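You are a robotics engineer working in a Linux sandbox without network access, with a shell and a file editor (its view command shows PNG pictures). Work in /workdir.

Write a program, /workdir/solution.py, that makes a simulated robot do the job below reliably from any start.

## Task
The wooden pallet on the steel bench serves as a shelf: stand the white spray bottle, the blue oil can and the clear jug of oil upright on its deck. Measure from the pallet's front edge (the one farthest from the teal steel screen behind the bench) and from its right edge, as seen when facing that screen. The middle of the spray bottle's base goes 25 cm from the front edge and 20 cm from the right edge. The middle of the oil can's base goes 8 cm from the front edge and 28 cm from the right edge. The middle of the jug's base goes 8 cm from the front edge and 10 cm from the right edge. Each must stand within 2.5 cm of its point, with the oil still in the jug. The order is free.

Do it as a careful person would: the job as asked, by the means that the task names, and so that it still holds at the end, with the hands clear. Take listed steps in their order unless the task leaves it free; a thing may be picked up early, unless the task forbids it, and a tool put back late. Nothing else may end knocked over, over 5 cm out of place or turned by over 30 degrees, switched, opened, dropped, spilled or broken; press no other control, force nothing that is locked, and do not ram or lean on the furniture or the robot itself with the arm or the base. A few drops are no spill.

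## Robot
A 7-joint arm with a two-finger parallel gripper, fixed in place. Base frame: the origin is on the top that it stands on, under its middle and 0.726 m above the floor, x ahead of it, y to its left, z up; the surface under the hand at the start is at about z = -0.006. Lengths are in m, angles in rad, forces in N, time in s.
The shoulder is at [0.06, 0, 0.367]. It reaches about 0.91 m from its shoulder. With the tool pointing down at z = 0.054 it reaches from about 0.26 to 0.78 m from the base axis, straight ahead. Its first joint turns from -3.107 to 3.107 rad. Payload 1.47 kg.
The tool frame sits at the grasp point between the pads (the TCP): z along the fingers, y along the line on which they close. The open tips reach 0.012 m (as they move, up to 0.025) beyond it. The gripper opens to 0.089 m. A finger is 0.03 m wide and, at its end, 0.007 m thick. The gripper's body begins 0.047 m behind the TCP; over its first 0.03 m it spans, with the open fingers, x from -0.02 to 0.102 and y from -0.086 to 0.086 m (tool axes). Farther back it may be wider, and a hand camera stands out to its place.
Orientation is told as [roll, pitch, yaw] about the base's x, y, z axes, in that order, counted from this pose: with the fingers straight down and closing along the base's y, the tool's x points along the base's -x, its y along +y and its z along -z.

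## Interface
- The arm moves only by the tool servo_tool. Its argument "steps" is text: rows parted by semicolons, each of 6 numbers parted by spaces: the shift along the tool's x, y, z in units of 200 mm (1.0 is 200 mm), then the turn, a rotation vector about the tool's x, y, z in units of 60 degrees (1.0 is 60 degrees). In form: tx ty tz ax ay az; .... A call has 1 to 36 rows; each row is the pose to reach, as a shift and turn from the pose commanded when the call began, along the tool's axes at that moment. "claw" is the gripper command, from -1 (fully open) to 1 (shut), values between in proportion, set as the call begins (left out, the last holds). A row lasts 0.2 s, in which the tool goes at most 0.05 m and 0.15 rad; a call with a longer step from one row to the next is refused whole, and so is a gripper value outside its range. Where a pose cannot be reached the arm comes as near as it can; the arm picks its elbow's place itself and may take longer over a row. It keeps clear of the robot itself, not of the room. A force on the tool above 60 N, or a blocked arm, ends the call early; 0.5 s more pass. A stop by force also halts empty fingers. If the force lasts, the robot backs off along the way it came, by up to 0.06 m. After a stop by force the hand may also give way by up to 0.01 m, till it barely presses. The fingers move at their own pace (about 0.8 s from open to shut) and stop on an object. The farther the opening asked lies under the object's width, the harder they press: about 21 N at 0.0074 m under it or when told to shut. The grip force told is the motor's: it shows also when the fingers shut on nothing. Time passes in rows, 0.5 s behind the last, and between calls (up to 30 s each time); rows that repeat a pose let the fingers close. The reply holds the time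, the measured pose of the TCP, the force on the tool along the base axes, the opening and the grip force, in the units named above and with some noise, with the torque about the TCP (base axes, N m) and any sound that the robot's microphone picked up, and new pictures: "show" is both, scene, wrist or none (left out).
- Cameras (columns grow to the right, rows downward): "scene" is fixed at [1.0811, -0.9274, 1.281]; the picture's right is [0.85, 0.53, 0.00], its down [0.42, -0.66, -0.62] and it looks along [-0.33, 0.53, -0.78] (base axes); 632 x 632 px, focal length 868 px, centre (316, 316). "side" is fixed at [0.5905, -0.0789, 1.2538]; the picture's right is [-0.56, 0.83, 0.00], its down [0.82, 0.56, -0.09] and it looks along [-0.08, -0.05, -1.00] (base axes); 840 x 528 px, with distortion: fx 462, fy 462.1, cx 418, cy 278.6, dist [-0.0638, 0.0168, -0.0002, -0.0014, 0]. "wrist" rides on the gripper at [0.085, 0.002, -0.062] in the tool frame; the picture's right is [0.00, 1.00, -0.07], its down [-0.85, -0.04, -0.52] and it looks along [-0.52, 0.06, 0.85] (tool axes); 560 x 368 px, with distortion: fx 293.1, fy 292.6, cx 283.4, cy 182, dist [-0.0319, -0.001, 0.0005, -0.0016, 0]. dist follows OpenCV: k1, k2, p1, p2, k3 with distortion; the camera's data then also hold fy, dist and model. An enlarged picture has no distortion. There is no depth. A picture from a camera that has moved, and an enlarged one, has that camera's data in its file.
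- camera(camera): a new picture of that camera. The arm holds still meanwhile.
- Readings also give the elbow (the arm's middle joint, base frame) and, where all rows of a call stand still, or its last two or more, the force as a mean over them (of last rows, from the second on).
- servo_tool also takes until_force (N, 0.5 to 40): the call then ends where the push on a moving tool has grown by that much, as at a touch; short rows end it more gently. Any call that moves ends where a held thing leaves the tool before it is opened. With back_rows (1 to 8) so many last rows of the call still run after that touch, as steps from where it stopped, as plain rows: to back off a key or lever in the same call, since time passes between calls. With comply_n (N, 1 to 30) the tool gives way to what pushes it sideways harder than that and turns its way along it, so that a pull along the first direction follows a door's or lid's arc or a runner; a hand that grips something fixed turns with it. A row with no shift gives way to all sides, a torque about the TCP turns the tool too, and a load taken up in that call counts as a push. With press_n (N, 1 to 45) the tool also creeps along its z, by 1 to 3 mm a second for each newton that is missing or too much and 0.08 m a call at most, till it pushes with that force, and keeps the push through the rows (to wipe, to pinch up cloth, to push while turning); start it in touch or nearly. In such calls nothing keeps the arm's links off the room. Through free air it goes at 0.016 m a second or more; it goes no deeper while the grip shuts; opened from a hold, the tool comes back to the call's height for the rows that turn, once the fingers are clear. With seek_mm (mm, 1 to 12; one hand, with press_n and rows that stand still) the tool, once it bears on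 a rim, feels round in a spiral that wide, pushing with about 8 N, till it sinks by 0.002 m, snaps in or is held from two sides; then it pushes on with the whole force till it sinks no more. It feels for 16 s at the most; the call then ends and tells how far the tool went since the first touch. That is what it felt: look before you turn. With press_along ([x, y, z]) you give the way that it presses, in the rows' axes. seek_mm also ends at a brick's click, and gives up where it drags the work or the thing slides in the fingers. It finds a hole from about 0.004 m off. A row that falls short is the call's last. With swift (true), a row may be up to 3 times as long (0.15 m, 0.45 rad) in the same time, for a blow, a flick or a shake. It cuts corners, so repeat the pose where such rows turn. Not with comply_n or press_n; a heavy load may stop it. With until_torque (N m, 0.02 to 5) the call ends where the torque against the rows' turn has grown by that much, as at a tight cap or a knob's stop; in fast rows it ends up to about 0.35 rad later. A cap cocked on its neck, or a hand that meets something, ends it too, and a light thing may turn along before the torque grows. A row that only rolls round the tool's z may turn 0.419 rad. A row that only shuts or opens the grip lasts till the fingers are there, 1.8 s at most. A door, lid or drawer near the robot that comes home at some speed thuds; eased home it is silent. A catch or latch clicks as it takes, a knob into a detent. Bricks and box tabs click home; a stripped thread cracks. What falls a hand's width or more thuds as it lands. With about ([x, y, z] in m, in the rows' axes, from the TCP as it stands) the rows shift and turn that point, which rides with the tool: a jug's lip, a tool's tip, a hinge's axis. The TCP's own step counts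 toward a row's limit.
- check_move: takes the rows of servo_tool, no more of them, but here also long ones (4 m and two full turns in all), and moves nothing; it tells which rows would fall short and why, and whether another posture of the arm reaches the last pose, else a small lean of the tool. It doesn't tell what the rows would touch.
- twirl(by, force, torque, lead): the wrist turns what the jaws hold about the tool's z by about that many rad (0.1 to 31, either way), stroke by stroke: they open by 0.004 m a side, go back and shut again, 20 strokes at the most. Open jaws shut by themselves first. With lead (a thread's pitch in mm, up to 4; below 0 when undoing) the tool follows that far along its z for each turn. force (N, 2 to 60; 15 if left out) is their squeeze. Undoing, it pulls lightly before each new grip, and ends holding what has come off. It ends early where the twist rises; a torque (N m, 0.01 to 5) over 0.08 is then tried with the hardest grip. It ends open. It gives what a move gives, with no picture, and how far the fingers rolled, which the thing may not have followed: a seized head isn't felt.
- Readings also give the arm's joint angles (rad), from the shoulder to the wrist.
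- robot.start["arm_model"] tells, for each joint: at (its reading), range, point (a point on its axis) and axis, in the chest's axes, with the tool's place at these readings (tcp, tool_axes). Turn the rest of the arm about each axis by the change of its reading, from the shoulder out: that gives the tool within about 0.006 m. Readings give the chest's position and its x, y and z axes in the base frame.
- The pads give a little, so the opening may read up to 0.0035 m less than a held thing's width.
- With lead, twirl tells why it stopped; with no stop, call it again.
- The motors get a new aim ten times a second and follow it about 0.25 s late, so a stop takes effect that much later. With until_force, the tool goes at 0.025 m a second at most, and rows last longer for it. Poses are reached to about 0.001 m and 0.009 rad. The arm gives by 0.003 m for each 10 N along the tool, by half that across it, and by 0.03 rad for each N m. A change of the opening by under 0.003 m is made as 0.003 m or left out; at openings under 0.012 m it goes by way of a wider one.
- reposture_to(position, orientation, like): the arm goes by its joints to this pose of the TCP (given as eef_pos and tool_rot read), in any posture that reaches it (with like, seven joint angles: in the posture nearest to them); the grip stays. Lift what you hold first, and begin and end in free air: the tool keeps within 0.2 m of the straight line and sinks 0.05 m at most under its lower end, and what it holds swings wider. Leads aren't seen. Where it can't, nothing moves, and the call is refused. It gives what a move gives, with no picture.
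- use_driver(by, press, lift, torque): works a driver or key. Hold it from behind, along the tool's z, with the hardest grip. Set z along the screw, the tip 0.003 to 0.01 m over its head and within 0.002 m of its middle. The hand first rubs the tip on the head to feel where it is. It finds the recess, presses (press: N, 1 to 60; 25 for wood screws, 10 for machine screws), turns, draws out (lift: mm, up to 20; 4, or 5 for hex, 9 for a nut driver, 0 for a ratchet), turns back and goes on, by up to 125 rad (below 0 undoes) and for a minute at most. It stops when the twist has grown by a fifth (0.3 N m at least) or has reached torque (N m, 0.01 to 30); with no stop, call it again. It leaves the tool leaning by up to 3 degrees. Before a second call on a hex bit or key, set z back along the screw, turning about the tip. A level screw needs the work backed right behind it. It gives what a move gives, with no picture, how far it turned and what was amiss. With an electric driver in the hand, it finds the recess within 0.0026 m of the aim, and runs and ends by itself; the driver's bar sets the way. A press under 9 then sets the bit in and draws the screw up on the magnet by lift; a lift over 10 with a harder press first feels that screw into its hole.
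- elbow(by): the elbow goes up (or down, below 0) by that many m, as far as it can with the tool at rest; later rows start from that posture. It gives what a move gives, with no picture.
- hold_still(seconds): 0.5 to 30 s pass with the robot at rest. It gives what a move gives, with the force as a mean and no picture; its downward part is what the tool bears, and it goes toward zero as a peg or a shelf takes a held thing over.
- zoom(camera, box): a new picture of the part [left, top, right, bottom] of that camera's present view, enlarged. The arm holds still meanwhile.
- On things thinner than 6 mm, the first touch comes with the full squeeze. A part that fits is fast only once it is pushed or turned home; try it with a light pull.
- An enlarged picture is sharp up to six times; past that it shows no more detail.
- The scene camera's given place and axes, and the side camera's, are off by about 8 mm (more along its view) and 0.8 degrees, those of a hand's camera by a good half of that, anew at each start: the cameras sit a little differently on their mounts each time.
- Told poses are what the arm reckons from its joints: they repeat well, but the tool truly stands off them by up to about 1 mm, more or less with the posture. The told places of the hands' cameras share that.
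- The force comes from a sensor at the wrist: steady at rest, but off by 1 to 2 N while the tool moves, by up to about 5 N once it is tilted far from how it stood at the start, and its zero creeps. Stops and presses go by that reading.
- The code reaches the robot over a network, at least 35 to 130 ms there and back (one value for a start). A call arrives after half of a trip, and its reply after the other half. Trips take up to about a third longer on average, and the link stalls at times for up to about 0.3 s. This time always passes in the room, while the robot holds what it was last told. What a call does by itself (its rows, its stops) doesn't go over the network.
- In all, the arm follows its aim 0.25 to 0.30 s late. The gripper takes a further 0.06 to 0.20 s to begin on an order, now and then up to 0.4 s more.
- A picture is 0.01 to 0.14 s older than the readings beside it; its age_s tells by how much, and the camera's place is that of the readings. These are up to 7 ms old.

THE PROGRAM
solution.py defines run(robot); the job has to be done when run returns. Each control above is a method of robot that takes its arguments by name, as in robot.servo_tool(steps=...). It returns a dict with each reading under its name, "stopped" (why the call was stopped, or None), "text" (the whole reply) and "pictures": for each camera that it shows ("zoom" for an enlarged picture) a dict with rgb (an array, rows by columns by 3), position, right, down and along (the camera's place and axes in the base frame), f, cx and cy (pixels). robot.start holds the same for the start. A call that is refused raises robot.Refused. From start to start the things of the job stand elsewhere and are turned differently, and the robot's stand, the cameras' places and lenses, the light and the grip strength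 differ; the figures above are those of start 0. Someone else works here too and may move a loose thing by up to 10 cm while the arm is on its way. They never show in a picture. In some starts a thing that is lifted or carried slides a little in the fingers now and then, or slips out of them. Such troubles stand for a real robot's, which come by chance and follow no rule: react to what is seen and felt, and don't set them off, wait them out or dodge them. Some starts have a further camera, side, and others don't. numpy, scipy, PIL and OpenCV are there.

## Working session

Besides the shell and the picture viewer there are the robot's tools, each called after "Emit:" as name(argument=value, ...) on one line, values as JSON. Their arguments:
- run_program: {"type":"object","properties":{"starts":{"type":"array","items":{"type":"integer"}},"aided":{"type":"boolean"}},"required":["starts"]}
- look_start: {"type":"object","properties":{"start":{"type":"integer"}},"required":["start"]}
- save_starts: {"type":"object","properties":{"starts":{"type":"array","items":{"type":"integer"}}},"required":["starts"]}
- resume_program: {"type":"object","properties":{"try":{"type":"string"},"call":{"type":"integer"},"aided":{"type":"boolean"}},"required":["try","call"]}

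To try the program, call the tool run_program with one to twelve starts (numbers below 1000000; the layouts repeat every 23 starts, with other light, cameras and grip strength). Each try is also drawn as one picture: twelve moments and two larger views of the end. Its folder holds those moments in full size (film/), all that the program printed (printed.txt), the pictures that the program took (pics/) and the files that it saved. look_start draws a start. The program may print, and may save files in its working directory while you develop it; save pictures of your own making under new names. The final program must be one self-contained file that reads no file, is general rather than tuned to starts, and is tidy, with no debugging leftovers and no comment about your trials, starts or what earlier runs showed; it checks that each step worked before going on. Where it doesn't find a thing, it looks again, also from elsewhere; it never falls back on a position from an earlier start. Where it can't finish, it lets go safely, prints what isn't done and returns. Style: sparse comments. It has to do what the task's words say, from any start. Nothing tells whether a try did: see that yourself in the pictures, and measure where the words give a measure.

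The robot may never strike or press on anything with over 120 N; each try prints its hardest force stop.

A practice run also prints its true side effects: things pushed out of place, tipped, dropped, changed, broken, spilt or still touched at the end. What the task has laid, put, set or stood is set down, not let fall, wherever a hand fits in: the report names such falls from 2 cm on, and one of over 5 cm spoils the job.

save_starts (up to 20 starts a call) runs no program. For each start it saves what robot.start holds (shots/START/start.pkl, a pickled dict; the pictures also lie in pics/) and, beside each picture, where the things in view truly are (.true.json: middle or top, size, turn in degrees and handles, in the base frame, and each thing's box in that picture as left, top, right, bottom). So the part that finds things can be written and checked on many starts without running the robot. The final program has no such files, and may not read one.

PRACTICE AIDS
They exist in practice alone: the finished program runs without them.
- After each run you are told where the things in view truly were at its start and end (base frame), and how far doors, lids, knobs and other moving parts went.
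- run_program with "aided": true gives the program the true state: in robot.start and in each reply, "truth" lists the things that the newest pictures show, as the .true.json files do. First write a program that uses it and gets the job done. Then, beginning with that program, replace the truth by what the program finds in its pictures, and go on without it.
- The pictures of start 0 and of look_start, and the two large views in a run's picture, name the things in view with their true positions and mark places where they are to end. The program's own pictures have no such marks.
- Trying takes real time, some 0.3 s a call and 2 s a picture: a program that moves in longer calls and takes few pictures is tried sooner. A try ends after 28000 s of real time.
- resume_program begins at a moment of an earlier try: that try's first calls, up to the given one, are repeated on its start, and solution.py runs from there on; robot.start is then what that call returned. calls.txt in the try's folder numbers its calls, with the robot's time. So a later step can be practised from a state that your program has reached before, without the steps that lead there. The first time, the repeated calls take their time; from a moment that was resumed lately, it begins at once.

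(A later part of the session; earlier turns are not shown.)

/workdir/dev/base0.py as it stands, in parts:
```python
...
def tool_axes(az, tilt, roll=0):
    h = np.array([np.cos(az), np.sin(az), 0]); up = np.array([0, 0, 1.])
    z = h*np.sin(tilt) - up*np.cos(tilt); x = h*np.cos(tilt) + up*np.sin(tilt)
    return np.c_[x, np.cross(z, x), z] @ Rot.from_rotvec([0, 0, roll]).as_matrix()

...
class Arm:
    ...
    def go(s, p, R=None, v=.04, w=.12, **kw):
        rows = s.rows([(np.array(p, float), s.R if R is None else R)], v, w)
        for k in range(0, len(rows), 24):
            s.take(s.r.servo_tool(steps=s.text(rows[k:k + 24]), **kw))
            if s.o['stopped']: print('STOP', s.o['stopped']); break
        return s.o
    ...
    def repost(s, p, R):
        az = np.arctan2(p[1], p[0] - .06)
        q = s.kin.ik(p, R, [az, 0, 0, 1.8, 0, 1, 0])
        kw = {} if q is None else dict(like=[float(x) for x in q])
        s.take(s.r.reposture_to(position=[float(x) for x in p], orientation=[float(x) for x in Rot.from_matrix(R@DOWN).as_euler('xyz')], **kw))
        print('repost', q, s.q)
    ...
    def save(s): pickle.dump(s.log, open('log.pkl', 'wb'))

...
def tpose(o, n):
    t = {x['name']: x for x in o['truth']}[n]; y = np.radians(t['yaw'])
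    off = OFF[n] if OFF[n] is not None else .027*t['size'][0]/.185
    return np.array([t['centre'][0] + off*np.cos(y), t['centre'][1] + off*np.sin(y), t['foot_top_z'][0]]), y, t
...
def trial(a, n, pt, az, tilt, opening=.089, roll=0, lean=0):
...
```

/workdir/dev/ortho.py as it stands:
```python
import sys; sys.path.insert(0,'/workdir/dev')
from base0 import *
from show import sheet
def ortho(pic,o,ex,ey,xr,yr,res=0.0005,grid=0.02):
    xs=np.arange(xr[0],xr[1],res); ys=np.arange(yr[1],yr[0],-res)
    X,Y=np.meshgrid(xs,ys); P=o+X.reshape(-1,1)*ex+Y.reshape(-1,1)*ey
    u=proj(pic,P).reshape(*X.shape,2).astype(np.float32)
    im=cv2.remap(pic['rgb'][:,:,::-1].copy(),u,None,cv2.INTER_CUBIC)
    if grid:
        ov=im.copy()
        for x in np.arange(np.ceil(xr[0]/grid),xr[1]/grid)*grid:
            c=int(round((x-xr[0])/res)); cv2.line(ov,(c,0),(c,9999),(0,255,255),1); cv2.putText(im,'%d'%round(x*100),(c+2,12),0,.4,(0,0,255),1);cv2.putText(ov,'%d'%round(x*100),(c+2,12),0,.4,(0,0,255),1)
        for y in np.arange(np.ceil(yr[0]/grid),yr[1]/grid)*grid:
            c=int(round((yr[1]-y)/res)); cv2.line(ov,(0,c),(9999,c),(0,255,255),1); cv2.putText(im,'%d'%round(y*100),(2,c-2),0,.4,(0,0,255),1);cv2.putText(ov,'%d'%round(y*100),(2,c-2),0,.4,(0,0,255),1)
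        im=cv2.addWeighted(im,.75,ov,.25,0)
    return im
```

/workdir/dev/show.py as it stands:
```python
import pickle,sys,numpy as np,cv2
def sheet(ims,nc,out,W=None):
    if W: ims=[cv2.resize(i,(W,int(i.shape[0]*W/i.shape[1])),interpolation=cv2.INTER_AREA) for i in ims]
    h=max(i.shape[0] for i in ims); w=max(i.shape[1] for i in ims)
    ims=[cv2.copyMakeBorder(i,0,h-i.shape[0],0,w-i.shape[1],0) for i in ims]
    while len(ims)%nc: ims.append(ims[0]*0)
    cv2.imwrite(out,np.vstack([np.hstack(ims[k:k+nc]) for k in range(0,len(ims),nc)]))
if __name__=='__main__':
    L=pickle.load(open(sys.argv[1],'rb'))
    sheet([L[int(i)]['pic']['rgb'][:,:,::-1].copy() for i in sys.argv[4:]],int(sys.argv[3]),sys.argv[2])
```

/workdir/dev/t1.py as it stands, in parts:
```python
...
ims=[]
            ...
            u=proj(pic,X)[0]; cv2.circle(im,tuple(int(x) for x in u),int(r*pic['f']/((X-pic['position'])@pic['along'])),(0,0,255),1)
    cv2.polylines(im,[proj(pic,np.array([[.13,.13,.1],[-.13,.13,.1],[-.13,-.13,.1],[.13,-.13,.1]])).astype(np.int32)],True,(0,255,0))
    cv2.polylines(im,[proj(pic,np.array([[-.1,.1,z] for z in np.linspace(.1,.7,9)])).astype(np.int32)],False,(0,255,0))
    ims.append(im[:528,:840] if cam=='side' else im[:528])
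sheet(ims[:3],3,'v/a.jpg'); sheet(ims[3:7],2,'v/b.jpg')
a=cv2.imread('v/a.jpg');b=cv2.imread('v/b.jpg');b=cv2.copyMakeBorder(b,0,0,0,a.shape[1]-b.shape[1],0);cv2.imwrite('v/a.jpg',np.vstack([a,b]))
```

View /workdir/v/a.jpg

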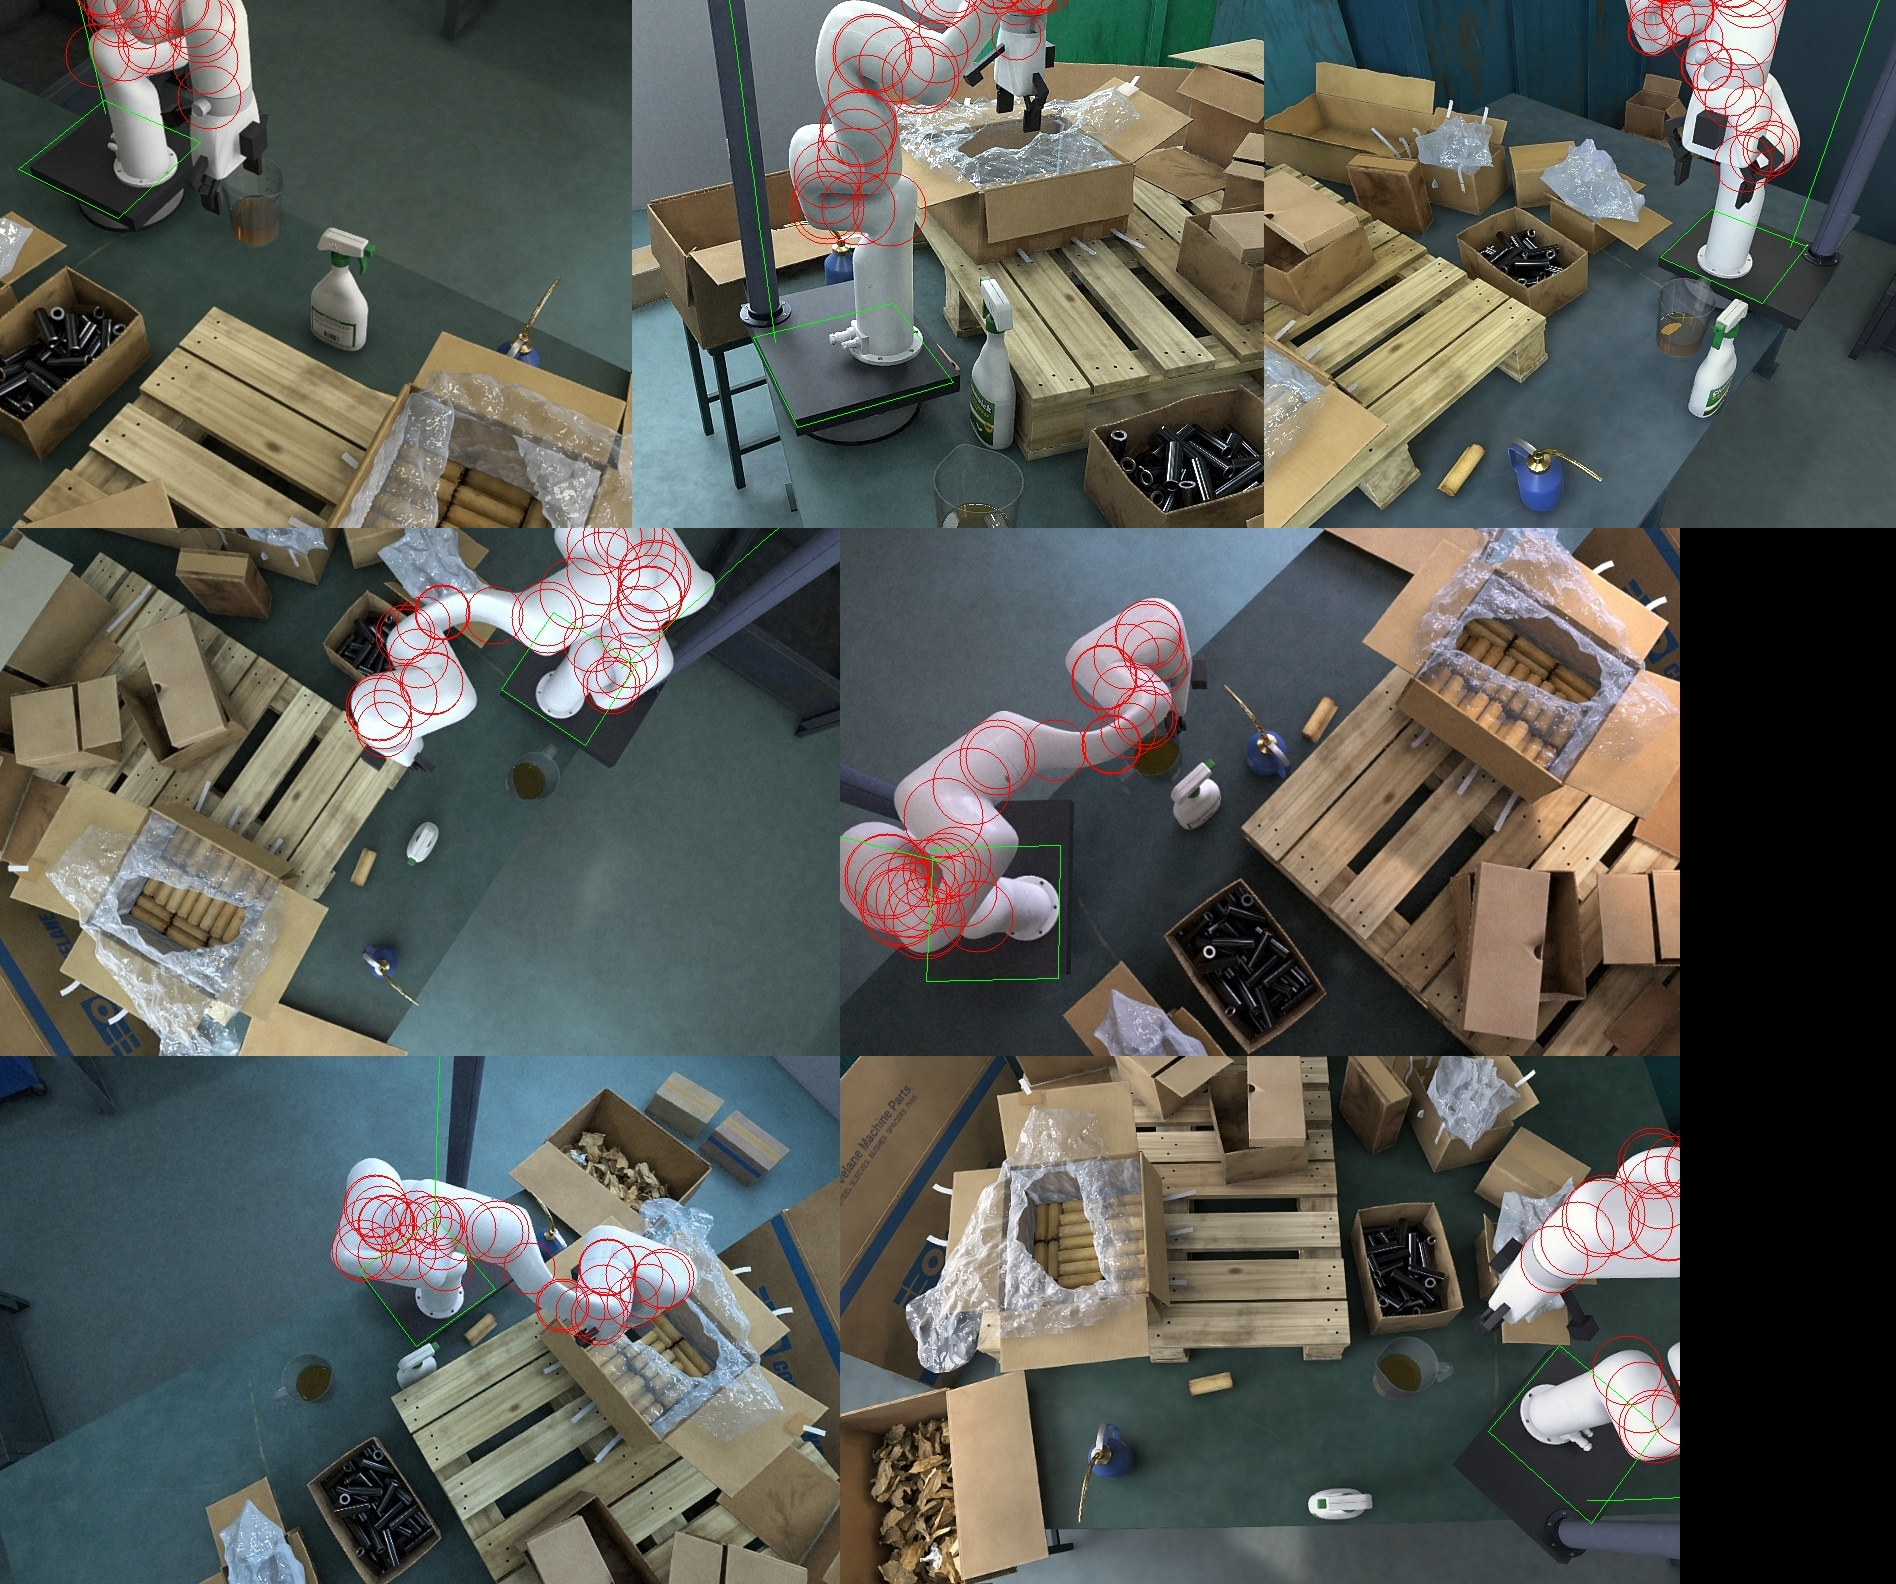

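```bash
cd /workdir; python3 - <<'E'
import re
s=open('dev/t1.py').read()
s=re.sub(r"L=\[.*?\.042\)\]\n","""L=[(1,(0,0,0),(0,.075,0),.055),(1,(0,.075,0),(0,.06,.09),.05),(1,(0,.02,.12),(0,0,.2),.05),(2,(0,0,.2),(.052,0,.293),.05),
(3,(.052,0,.293),(.052,-.09,.293),.046),(3,(.052,-.09,.293),(-.025,-.09,.41),.036),(3,(-.025,-.08,.41),(-.025,0,.41),.04),(3,(-.025,0,.41),(-.025,0,.49),.042),
(4,(-.025,0,.49),(-.025,-.085,.575),.033),(4,(-.025,-.085,.575),(-.025,-.08,.635),.033),(4,(-.025,-.075,.635),(-.025,0,.635),.04),(5,(-.025,0,.635),(-.101,0,.635),.042),(5,(-.101,0,.63),(-.101,0,.735),.042)]
""",s,flags=re.S)
s=s.replace("[[.13,.13,.1],[-.13,.13,.1],[-.13,-.13,.1],[.13,-.13,.1]]","[[.14,.22,.1],[-.13,.22,.1],[-.13,-.12,.1],[.14,-.12,.1]]").replace("[-.1,.1,z]","[-.08,.17,z]")
s=s[:s.index("sheet(ims[:3]")]+"sheet(ims[3:7],2,'v/a.jpg',700)"
open('dev/t1.py','w').write(s)
E
python3 dev/t1.py
```

```text
(no output)
```

View /workdir/v/a.jpg

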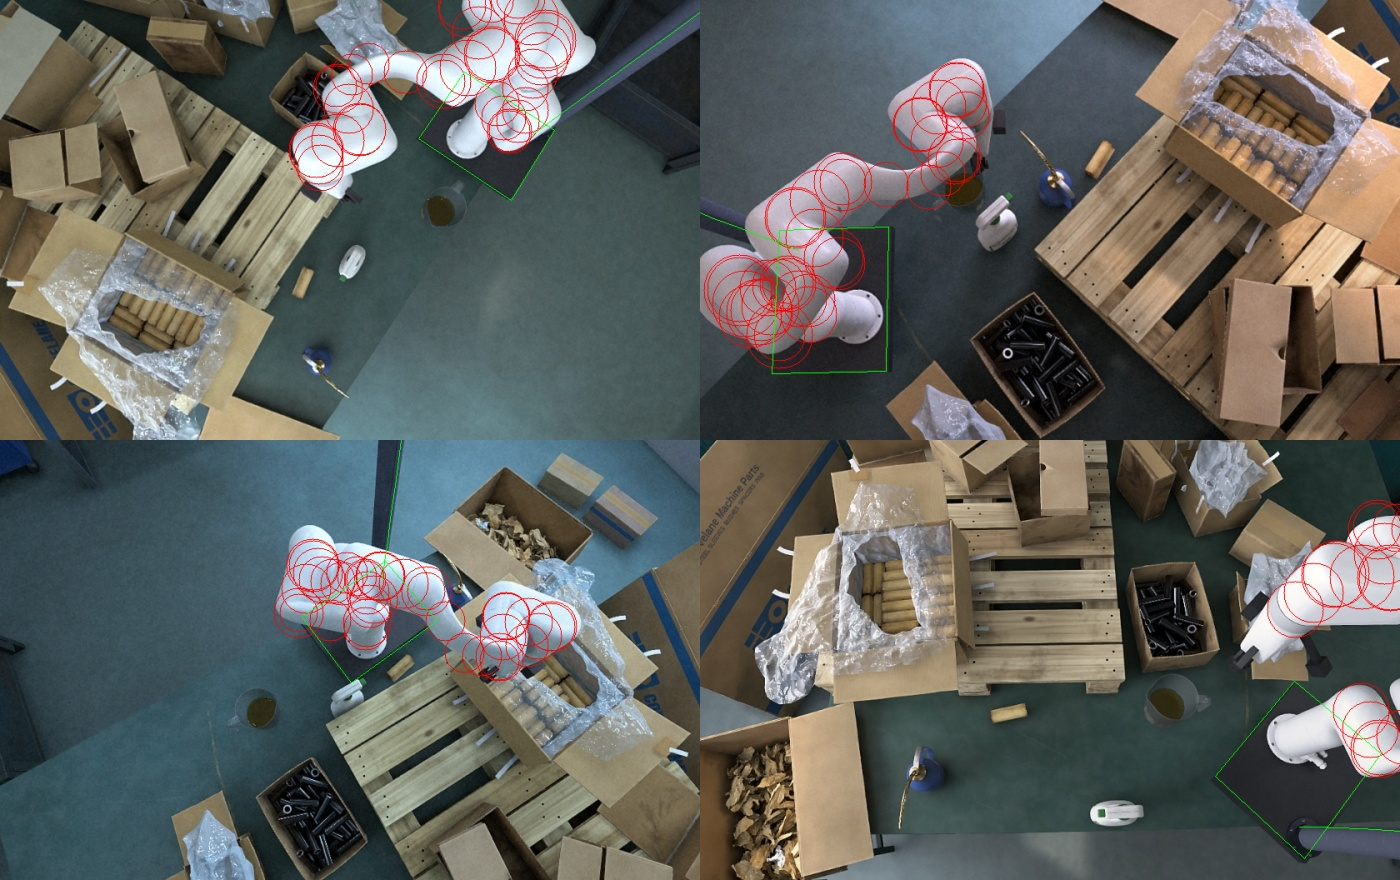

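```bash
cd /workdir; cat > dev/e5.py <<'E'
def run(robot):
    a = Arm(robot); n = 'oil can'
    a.repost(np.array([.4, .35, .42]), tool_axes(.8, .6))
    b, y, t = tpose(a.o, n); print(t)
    if np.hypot(b[0] - .06, b[1]) > .7:
        trial(a, n, [-.012, -.005, .152], 90, 70, .04, lean=np.radians(-30))
        a.go([a.p[0], a.p[1], .4]); a.repost(np.array([.4, .35, .42]), tool_axes(.8, .6))
        trial(a, n, [-.003, -.004, .045], 55, 60, .089)
    else:
        trial(a, n, [.003, 0, .107], 180, 30, .07)
        a.go([a.p[0], a.p[1], .4]); a.repost(np.array([.4, .35, .42]), tool_axes(.8, .6))
        trial(a, n, [.008, 0, .110], 170, 45, .07)
        a.go([a.p[0], a.p[1], .4]); a.repost(np.array([.4, .35, .42]), tool_axes(.8, .6))
        trial(a, n, [-.006, -.003, .107], 25, 85, .07)
    a.save()
E
cat dev/base0.py dev/e5.py > solution.py
```

```text
(no output)
```

Emit:
run_program(starts=[16,30], aided=true)

```text
start 16: the program ran to its end; ended at 64 s after 33 calls; force stops 0; side effects: none; picture: runs/007_start16/film.png
truly, at the start (base frame, m): spray bottle middle [0.427, 0.145, 0.134], turned -138.0 degrees; front of the pallet top [0.79, 0.166, 0.129], turned -135.0 degrees; oil can middle [0.553, 0.591, 0.092], turned -46.0 degrees; oil jug middle [0.299, 0.193, 0.072], turned -136.0 degrees; spray bottle trigger middle [0.455, 0.169, 0.225], turned to -0.0 degrees (shut 0.0, open 20.0)
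truly, at the end (base frame, m): spray bottle middle [0.427, 0.145, 0.134], turned -138.0 degrees; front of the pallet top [0.79, 0.166, 0.129], turned -135.0 degrees; oil can middle [0.547, 0.602, 0.092], turned -46.0 degrees; oil jug middle [0.299, 0.193, 0.072], turned -136.0 degrees; loose paper wrapper middle [0.682, 0.399, 0.009], its own corners [[0.699, 0.446, 0.004], [0.646, 0.365, 0.003], [0.675, 0.347, 0.0], [0.728, 0.427, 0.002]], 38% lying open; paper wrapper middle [0.884, 0.42, 0.145], its own corners [[0.905, 0.464, 0.149], [0.846, 0.389, 0.148], [0.864, 0.373, 0.138], [0.924, 0.449, 0.139]], 30% lying open; lined carton near flap middle [0.871, 0.535, 0.274], turned to 186.0 degrees (shut 0.0, open 186.0); spray bottle trigger middle [0.455, 0.169, 0.225], turned to -0.0 degrees (shut 0.0, open 20.0); paper wrapper middle [0.896, 0.409, 0.165], its own corners [[0.875, 0.364, 0.166], [0.931, 0.44, 0.166], [0.918, 0.454, 0.159], [0.856, 0.381, 0.159]], 29% lying open; paper wrapper middle [0.91, 0.398, 0.145], its own corners [[0.889, 0.353, 0.149], [0.948, 0.428, 0.149], [0.93, 0.444, 0.137], [0.871, 0.368, 0.139]], 29% lying open
truly, parts that move: spray bottle trigger turns from 0 (shut) to 20 (open) degrees: -0 at the start, -0 to -0 on the way, -0 at the end; lined carton near flap turns from 0 (shut) to 186 (open) degrees: 186 at the start, 186 to 186 on the way, 186 at the end; waste carton right flap turns from 0 (shut) to 174 (open) degrees: 174 at the start, 174 to 174 on the way, 174 at the end
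can', 'centre': [0.553, 0.591, 0.092], 'size': [0.186, 0.081, 0.186], 'yaw': -46.0, 'tilt': 0, 'foot_top_z': [-0.001, 0.186], 'handles': [[0.617, 0.525, 0.059]]}
oil can [-0.012, -0.005, 0.152] 90 70
  at      base [ 0.572  0.571 -0.001] rel [ 0.012 -0.004 -0.153] yaw -46.0 tilt 0 w 0.0394 g 0.1 F [0.1, -0.4, -1.1] M [0.11, -0.12, 0.08] 
   q [ 0.518  1.002  0.501  1.546 -2.684  0.771  1.899] [-0.0003 -0.0011 -0.0002]
  shut    base [ 0.572  0.573 -0.002] rel [ 0.012 -0.003 -0.155] yaw -46.0 tilt 3 w 0.0112 g 27.6 F [0.5, -0.7, 1.6] M [-0.12, -0.4, 0.05] 
  lift    base [0.57  0.575 0.023] rel [ 0.011 -0.001 -0.157] yaw -46.0 tilt 5 w 0.0109 g 27.7 F [-0.1, -0.3, -4.9] M [0.11, -0.11, 0.05] 
  moved   base [0.572 0.574 0.026] rel [ 0.011 -0.002 -0.156] yaw -46.0 tilt 4 w 0.0109 g 28.2 F [0.1, -0.6, -4.9] M [0.12, -0.08, 0.11] 
STOP stopped in row 8: the force on the tool changed by as much as was asked; the commanded pose now lies on the row's line, as far along as the tool got
  down    base [ 0.571  0.575 -0.003] rel [ 0.011 -0.003 -0.157] yaw -47.0 tilt 4 w 0.0109 g 27.8 F [0.1, -0.4, -3.4] M [0.11, -0.2, 0.09] 
  free    base [ 0.567  0.581 -0.001] rel [ 0.063  0.043 -0.173] yaw -47.0 tilt 0 w 0.0405 g 0.1 F [-0.3, -0.5, -1.1] M [0.11, -0.14, 0.06] 
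repost [ 0.7999 -0.3674 -0.0001  2.3863  0.0002  0.5228 -0.0003] [ 0.784 -0.368  0.017  2.386  0.005  0.522 -0.005]
oil can [-0.003, -0.004, 0.045] 55 60
  at      base [ 0.567  0.581 -0.001] rel [ 0.004  0.    -0.046] yaw -47.0 tilt 0 w 0.0884 g 0.1 F [-0.2, -1.3, -0.2] M [0.13, -0.11, 0.15] 
   q [ 0.864  1.295  0.239  1.1   -1.848  0.838  2.189] [0.0007 0.0001 0.001 ]
  shut    base [ 0.567  0.582 -0.001] rel [ 0.004  0.002 -0.045] yaw -47.0 tilt 0 w 0.0785 g 27.7 F [0.4, -1.0, -0.3] M [0.08, -0.03, 0.16] 
  lift    base [0.566 0.582 0.03 ] rel [ 0.005  0.001 -0.045] yaw -46.0 tilt 0 w 0.0785 g 28.2 F [0.1, -1.0, -4.6] M [0.09, -0.05, 0.15] 
  moved   base [0.567 0.582 0.029] rel [ 0.004  0.002 -0.046] yaw -46.0 tilt 0 w 0.0785 g 27.9 F [0.4, -1.0, -4.4] M [0.08, -0.01, 0.15] 
STOP stopped in row 8: the force on the tool changed by as much as was asked; the commanded pose now lies on the row's line, as far along as the tool got
  down    base [ 0.566  0.582 -0.001] rel [ 0.004  0.002 -0.045] yaw -46.0 tilt 0 w 0.0785 g 27.6 F [0.2, -1.3, -2.5] M [0.13, -0.14, 0.18] 
  free    base [ 0.566  0.582 -0.001] rel [ 0.064  0.012 -0.081] yaw -46.0 tilt 0 w 0.0887 g 0.0 F [0.0, -1.1, -0.7] M [0.09, -0.08, 0.16]

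start 30: the program crashed; ended at 111 s after 57 calls; force stops 0; side effects: none; picture: runs/007_start30/film.png
truly, at the start (base frame, m): spray bottle middle [0.378, 0.214, 0.133], turned -129.0 degrees; front of the pallet top [0.855, 0.294, 0.128], turned -134.0 degrees; oil can middle [0.415, 0.55, 0.084], turned -47.0 degrees; oil jug middle [0.21, 0.212, 0.07], turned -105.0 degrees; spray bottle trigger middle [0.401, 0.242, 0.223], turned to -0.0 degrees (shut 0.0, open 20.0)
truly, at the end (base frame, m): spray bottle middle [0.378, 0.214, 0.133], turned -129.0 degrees; front of the pallet top [0.855, 0.294, 0.128], turned -134.0 degrees; oil can middle [0.539, 0.424, 0.084], turned 78.0 degrees; oil jug middle [0.21, 0.212, 0.07], turned -105.0 degrees; spray bottle trigger middle [0.401, 0.242, 0.223], turned to -0.0 degrees (shut 0.0, open 20.0); loose paper wrapper middle [0.743, 0.526, 0.007], its own corners [[0.759, 0.574, 0.003], [0.708, 0.492, 0.002], [0.737, 0.474, -0.002], [0.788, 0.555, 0.0]], 38% lying open; steel sleeve middle [0.648, 0.114, 0.068], turned 35.0 degrees; steel sleeve middle [0.643, 0.086, 0.073], turned -19.0 degrees; steel sleeve middle [0.65, 0.11, 0.016], turned -55.0 degrees; steel sleeve middle [0.596, 0.073, 0.049], turned -145.0 degrees; steel sleeve middle [0.631, 0.096, 0.016], turned -55.0 degrees; steel sleeve middle [0.647, 0.084, 0.046], turned -39.0 degrees; steel sleeve middle [0.545, 0.064, 0.052], turned 40.0 degrees; steel sleeve middle [0.605, 0.078, 0.016], turned -55.0 degrees; steel sleeve middle [0.585, 0.064, 0.016], turned -55.0 degrees; steel sleeve middle [0.58, 0.05, 0.036], turned -55.0 degrees
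truly, parts that move: spray bottle trigger turns from 0 (shut) to 20 (open) degrees: -0 at the start, -0 to -0 on the way, -0 at the end
se [ 0.434  0.534 -0.002] rel [-0.031  0.049 -0.152] yaw -48.0 tilt 0 w 0.0696 g 0.0 F [0.4, 0.1, -0.2] M [0.03, 0.05, 0.03] 
repost [ 0.7999 -0.3677  0.0001  2.3861  0.0001  0.5234 -0.0002] [ 0.775 -0.368  0.023  2.388  0.017  0.524 -0.009]
oil can [-0.006, -0.003, 0.107] 25 85
MOVED [ 0.0449 -0.0439  0.    ] 0.3141592653589794
oil can [-0.006, -0.003, 0.107] 25 85
MOVED [ 0.0655 -0.0419  0.    ] 1.8849555921538759
oil can [-0.006, -0.003, 0.107] 25 85
  at      base [ 0.544  0.449 -0.002] rel [-0.011  0.071 -0.237] yaw 78.0 tilt 0 w 0.0696 g 0.1 F [0.8, -0.5, -0.4] M [0.06, 0.04, 0.09] 
   q [ 0.246  1.527 -0.031  0.585 -1.6   -1.515  1.031] [ 0.0091 -0.0654  0.1377]
  shut    base [ 0.544  0.449 -0.002] rel [-0.011  0.071 -0.237] yaw 78.0 tilt 0 w 0.0 g 22.9 F [0.6, -0.4, -0.3] M [0.07, 0.04, 0.06] 
  lift    base [ 0.544  0.449 -0.002] rel [-0.007  0.062 -0.221] yaw 78.0 tilt 0 w 0.0 g 22.3 F [0.7, -0.1, -0.3] M [0.06, 0.02, 0.08] 
  moved   base [ 0.544  0.449 -0.002] rel [-0.002  0.05  -0.215] yaw 78.0 tilt 0 w 0.0 g 22.8 F [0.7, -0.2, -0.3] M [0.06, 0.02, 0.1] 
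Traceback (most recent call last):
  File "solution.py", line 123, in run
    trial(a, n, [-.006, -.003, .107], 25, 85, .07)
    ~~~~~^^^^^^^^^^^^^^^^^^^^^^^^^^^^^^^^^^^^^^^^^
  File "solution.py", line 102, in trial
    print('MOVED', b2 - b, y2 - y); return trial(a, n, pt, az, tilt, opening, roll, lean)
                                           ~~~~~^^^^^^^^^^^^^^^^^^^^^^^^^^^^^^^^^^^^^^^^^
  File "solution.py", line 102, in trial
    print('MOVED', b2 - b, y2 - y); return trial(a, n, pt, az, tilt, opening, roll, lean)
                                           ~~~~~^^^^^^^^^^^^^^^^^^^^^^^^^^^^^^^^^^^^^^^^^
  File "solution.py", line 108, in trial
    a.go(p - [0, 0, .005], R, v=.005, until_force=6); rep(a, n, 'down')
    ~~~~^^^^^^^^^^^^^^^^^^^^^^^^^^^^^^^^^^^^^^^^^^^^
  File "solution.py", line 55, in go
    s.take(s.r.servo_tool(steps=s.text(rows[k:k + 24]), **kw))
           ~~~~~~~~~~~~~~^^^^^^^^^^^^^^^^^^^^^^^^^^^^^^^^^^^^
Refused: row 1 steps farther than a row can; nothing moved
```

```bash
cd /workdir; head -22 runs/007_start30/printed.txt | cut -c1-160; python3 - <<'E'
import sys; sys.path.insert(0,'/workdir/dev')
from ortho import *
L=pickle.load(open('runs/007_start16/log.pkl','rb'))+pickle.load(open('runs/007_start30/log.pkl','rb')) if 0 else pickle.load(open('runs/007_start16/log.pkl','rb'))
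import glob
f=sorted(glob.glob('runs/007_start30/pics/*_zoom.png'))
sheet([L[1]['pic']['rgb'][:,:,::-1],L[3]['pic']['rgb'][:,:,::-1],cv2.imread(f[0]),cv2.imread(f[1])],4,'v/a.jpg',450)
E
```

```text
repost [ 0.7999 -0.3677  0.0001  2.3861  0.0001  0.5234 -0.0002] [ 0.771 -0.37   0.028  2.391  0.021  0.518 -0.017]
{'name': 'oil can', 'centre': [0.415, 0.55, 0.084], 'size': [0.172, 0.077, 0.172], 'yaw': -47.0, 'tilt': 0, 'foot_top_z': [-0.002, 0.17], 'handles': [[0.473, 0.
oil can [0.003, 0, 0.107] 180 30
  at      base [ 0.432  0.532 -0.002] rel [-0.001  0.002 -0.099] yaw -47.0 tilt 0 w 0.07 g 0.0 F [0.2, -0.2, -0.1] M [0.04, 0.03, 0.0] 
   q [ 0.915  0.918 -0.147  1.41   0.817  0.958 -2.025] [-0.0008 -0.0004 -0.0002]
  shut    base [ 0.432  0.532 -0.002] rel [-0.002  0.003 -0.099] yaw -47.0 tilt 0 w 0.0564 g 27.6 F [0.3, -0.1, 0.1] M [0.05, 0.02, -0.03] 
  lift    base [0.431 0.532 0.027] rel [-0.002  0.003 -0.1  ] yaw -48.0 tilt 0 w 0.056 g 27.4 F [0.3, -0.1, -2.1] M [0.02, 0.05, 0.02] 
  moved   base [0.432 0.533 0.028] rel [-0.002  0.003 -0.1  ] yaw -47.0 tilt 0 w 0.056 g 27.3 F [0.3, 0.0, -2.0] M [0.01, 0.04, 0.0] 
STOP stopped in row 8: the force on the tool changed by as much as was asked; the commanded pose now lies on the row's line, as far along as the tool got
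  down    base [ 0.433  0.533 -0.002] rel [-0.001  0.002 -0.1  ] yaw -47.0 tilt 0 w 0.056 g 26.5 F [0.5, 0.3, -0.1] M [-0.01, 0.05, 0.01] 
  free    base [ 0.433  0.533 -0.002] rel [-0.024  0.029 -0.159] yaw -47.0 tilt 0 w 0.07 g 0.0 F [0.4, -0.3, -0.3] M [0.06, 0.08, 0.02] 
repost [ 0.7999 -0.3677  0.0001  2.3861  0.0001  0.5234 -0.0002] [ 0.766 -0.368  0.031  2.388  0.028  0.522 -0.023]
oil can [0.008, 0, 0.11] 170 45
  at      base [ 0.433  0.533 -0.002] rel [-0.005  0.005 -0.102] yaw -47.0 tilt 0 w 0.07 g 0.0 F [0.7, 0.2, -0.1] M [0.0, 0.08, 0.06] 
   q [ 0.915  0.923 -0.241  1.491  1.239  1.044 -2.213] [ 0.     -0.     -0.0002]
  shut    base [ 0.434  0.533 -0.002] rel [-0.005  0.007 -0.102] yaw -48.0 tilt 0 w 0.0524 g 28.3 F [0.5, 0.3, -0.3] M [0.03, 0.1, 0.01] 
  lift    base [0.433 0.534 0.027] rel [-0.005  0.007 -0.103] yaw -48.0 tilt 0 w 0.0524 g 27.4 F [0.4, -0.2, -2.1] M [0.04, 0.05, 0.01] 
  moved   base [0.434 0.534 0.027] rel [-0.004  0.007 -0.103] yaw -48.0 tilt 0 w 0.0524 g 27.4 F [0.7, -0.1, -1.9] M [0.0, 0.06, 0.05] 
STOP stopped in row 7: the force on the tool changed by as much as was asked; the commanded pose now lies on the row's line, as far along as the tool got
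  down    base [ 0.435  0.535 -0.002] rel [-0.004  0.007 -0.102] yaw -48.0 tilt 0 w 0.052 g 27.4 F [0.9, -0.1, -0.2] M [0.0, 0.07, 0.03] 
  free    base [ 0.434  0.534 -0.002] rel [-0.031  0.049 -0.152] yaw -48.0 tilt 0 w 0.0696 g 0.0 F [0.4, 0.1, -0.2] M [0.03, 0.05, 0.03] 
repost [ 0.7999 -0.3677  0.0001  2.3861  0.0001  0.5234 -0.0002] [ 0.775 -0.368  0.023  2.388  0.017  0.524 -0.009]
```

View /workdir/v/a.jpg

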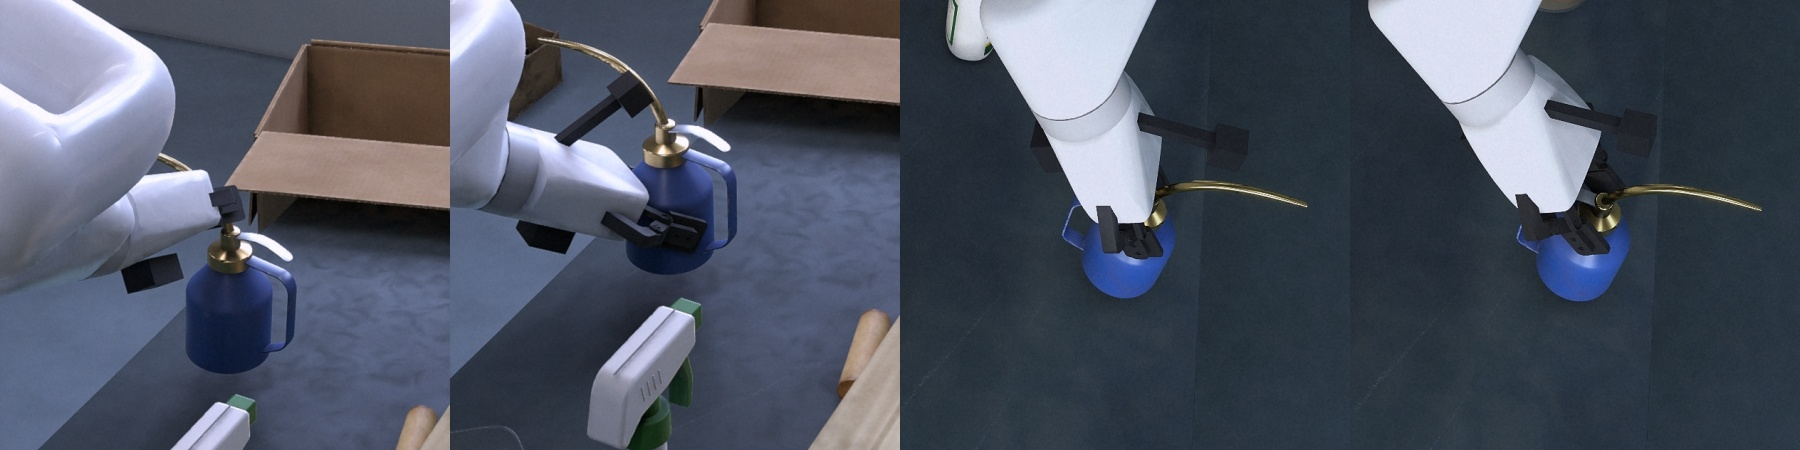

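```bash
cd /workdir; python3 - <<'E'
import json,glob,pickle,numpy as np,collections
np.set_printoptions(precision=3,suppress=True)
D=collections.defaultdict(list)
def add(th):
    t={x['name']:x for x in th}
    p=t['front of the pallet']; a=np.radians(p['yaw'])
    ex=np.array([np.cos(a),np.sin(a),0]); ey=np.array([-ex[1],ex[0],0])
    c=np.array(p['top'])+0.22*ex-0.18*ey-[0,0,.13]; R=np.array([ex,ey,[0,0,1]])
    for x in th:
        if 'centre' in x:
            D[x['name']].append(R@(x['centre']-c))
            for h in x.get('handles',[]): D[x['name']+' H'].append(R@(h-c))
for f in glob.glob('shots/*/pics/000_scene.true.json'): add(json.load(open(f))['things'])
for f in glob.glob('runs/*/log.pkl'):
    for l in pickle.load(open(f,'rb')):
        if l['truth']: add(l['truth'])
for k,v in sorted(D.items()): print(k,len(v),np.min(v,0),np.max(v,0))
E
mkdir -p src; cat > src/a_geometry.py <<'E'
"""Stand the spray bottle, the oil can and the jug of oil on their points on the pallet."""
from dataclasses import dataclass, field
from itertools import combinations, product

import cv2
import numpy as np
from scipy.optimize import least_squares
from scipy.spatial import ConvexHull, cKDTree
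from scipy.spatial.transform import Rotation

UP = np.array([0.0, 0.0, 1.0])
POINTING_DOWN = np.diag([-1.0, 1.0, -1.0])
FULL_OPENING = 0.089
PALLET_HEIGHT = 0.13
TRAVEL_HEIGHT = 0.40


# ---------------------------------------------------------------- geometry

def unit(v):
    return v / np.maximum(np.linalg.norm(v, axis=-1, keepdims=True), 1e-12)


def wrap(angle):
    return (angle + np.pi) % (2 * np.pi) - np.pi


def make_pose(rotation, position):
    rotation, position = np.asarray(rotation, float), np.asarray(position, float)
    pose = np.zeros(np.broadcast_shapes(rotation.shape[:-2], position.shape[:-1]) + (4, 4))
    pose[..., :3, :3], pose[..., :3, 3], pose[..., 3, 3] = rotation, position, 1
    return pose


def shift(vector):
    return make_pose(np.eye(3), vector)


def turn(rotvec):
    rotvec = np.asarray(rotvec, float)
    matrix = Rotation.from_rotvec(rotvec.reshape(-1, 3)).as_matrix()
    return make_pose(matrix.reshape(rotvec.shape + (3,)), np.zeros(3))


def upright(position, yaw):
    return shift(position) @ turn(np.multiply.outer(yaw, UP))


def origin(pose):
    return pose[..., :3, 3]


def yaw_of(pose):
    return np.arctan2(pose[..., 1, 0], pose[..., 0, 0])


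def lean_of(pose):
    return np.arccos(np.clip(pose[..., 2, 2], -1, 1))


def transform(pose, points):
    return points @ np.swapaxes(pose[..., :3, :3], -1, -2) + pose[..., None, :3, 3]


def turn_between(a, b):
    """Rotation vector, in base axes, that takes pose a to pose b."""
    matrix = b[..., :3, :3] @ np.swapaxes(a[..., :3, :3], -1, -2)
    return Rotation.from_matrix(matrix.reshape(-1, 3, 3)).as_rotvec().reshape(matrix.shape[:-1])


def blend(a, b, share):
    rotation = turn(turn_between(a, b) * share) @ a
    return make_pose(rotation[..., :3, :3], origin(a) + (origin(b) - origin(a)) * share)


def line(a, b, step=0.03, step_angle=0.1):
    """Poses that lead from a to b, without a."""
    count = max(np.linalg.norm(origin(b) - origin(a), axis=-1).max() / step,
                np.linalg.norm(turn_between(a, b), axis=-1).max() / step_angle)
    count = max(1, int(np.ceil(count - 1e-6)))
    return [blend(a, b, k / count) for k in range(1, count + 1)]


def hand_pose(position, heading, tilt, bank=0.0):
    """Fingers tilted from straight down toward heading, camera on top; angles in degrees."""
    heading, tilt, bank = np.radians([heading, tilt, bank])
    return upright(position, heading) @ turn([bank, 0, 0]) @ turn([0, -tilt, 0]) @ turn([np.pi, 0, 0])
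E
```

```text
crumpled plastic bag 10 [0.448 0.216 0.122] [0.449 0.225 0.123]
flapped carton left flap 15 [0.335 0.217 0.128] [0.336 0.227 0.129]
flapped carton left flap H 15 [0.323 0.218 0.142] [0.324 0.228 0.143]
flapped carton near flap 12 [0.424 0.061 0.094] [0.426 0.071 0.094]
flapped carton near flap H 12 [0.419 0.005 0.088] [0.422 0.013 0.088]
flapped carton right flap 2 [0.55  0.209 0.107] [0.55  0.213 0.107]
flapped carton right flap H 2 [0.573 0.207 0.108] [0.573 0.211 0.108]
lined carton near flap 16 [-0.54  -0.026  0.275] [-0.536 -0.021  0.275]
lined carton near flap H 16 [-0.535 -0.071  0.27 ] [-0.532 -0.066  0.271]
lined carton right flap 8 [-0.408  0.213  0.237] [-0.407  0.213  0.237]
lined carton right flap H 8 [-0.399  0.214  0.2  ] [-0.398  0.214  0.201]
loose paper wrapper 14 [-0.311 -0.062  0.009] [-0.306 -0.06   0.01 ]
oil can 75 [-0.595 -0.331  0.086] [-0.039 -0.116  0.126]
oil can H 75 [-0.603 -0.237  0.055] [-0.033 -0.02   0.09 ]
oil jug 75 [-0.133 -0.316  0.072] [ 0.338 -0.057  0.1  ]
oil jug H 75 [-0.053 -0.318  0.079] [ 0.419 -0.063  0.109]
paper wrapper 81 [-0.57   0.052  0.145] [-0.464  0.202  0.167]
plastic liner bag 1 [-0.587  0.177  0.284] [-0.587  0.177  0.284]
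rusty steel sleeve 23 [0.157 0.131 0.092] [0.233 0.223 0.093]
spray bottle 75 [-0.329 -0.338  0.134] [ 0.207 -0.013  0.164]
spray bottle trigger 57 [-0.366 -0.337  0.225] [ 0.171 -0.013  0.255]
spray bottle trigger H 57 [-0.373 -0.337  0.22 ] [ 0.164 -0.013  0.249]
steel sleeve 296 [0.08  0.047 0.017] [0.26  0.26  0.091]
waste carton right flap 2 [-0.774 -0.246  0.026] [-0.774 -0.246  0.026]
waste carton right flap H 2 [-0.694 -0.226  0.035] [-0.694 -0.226  0.035]
```

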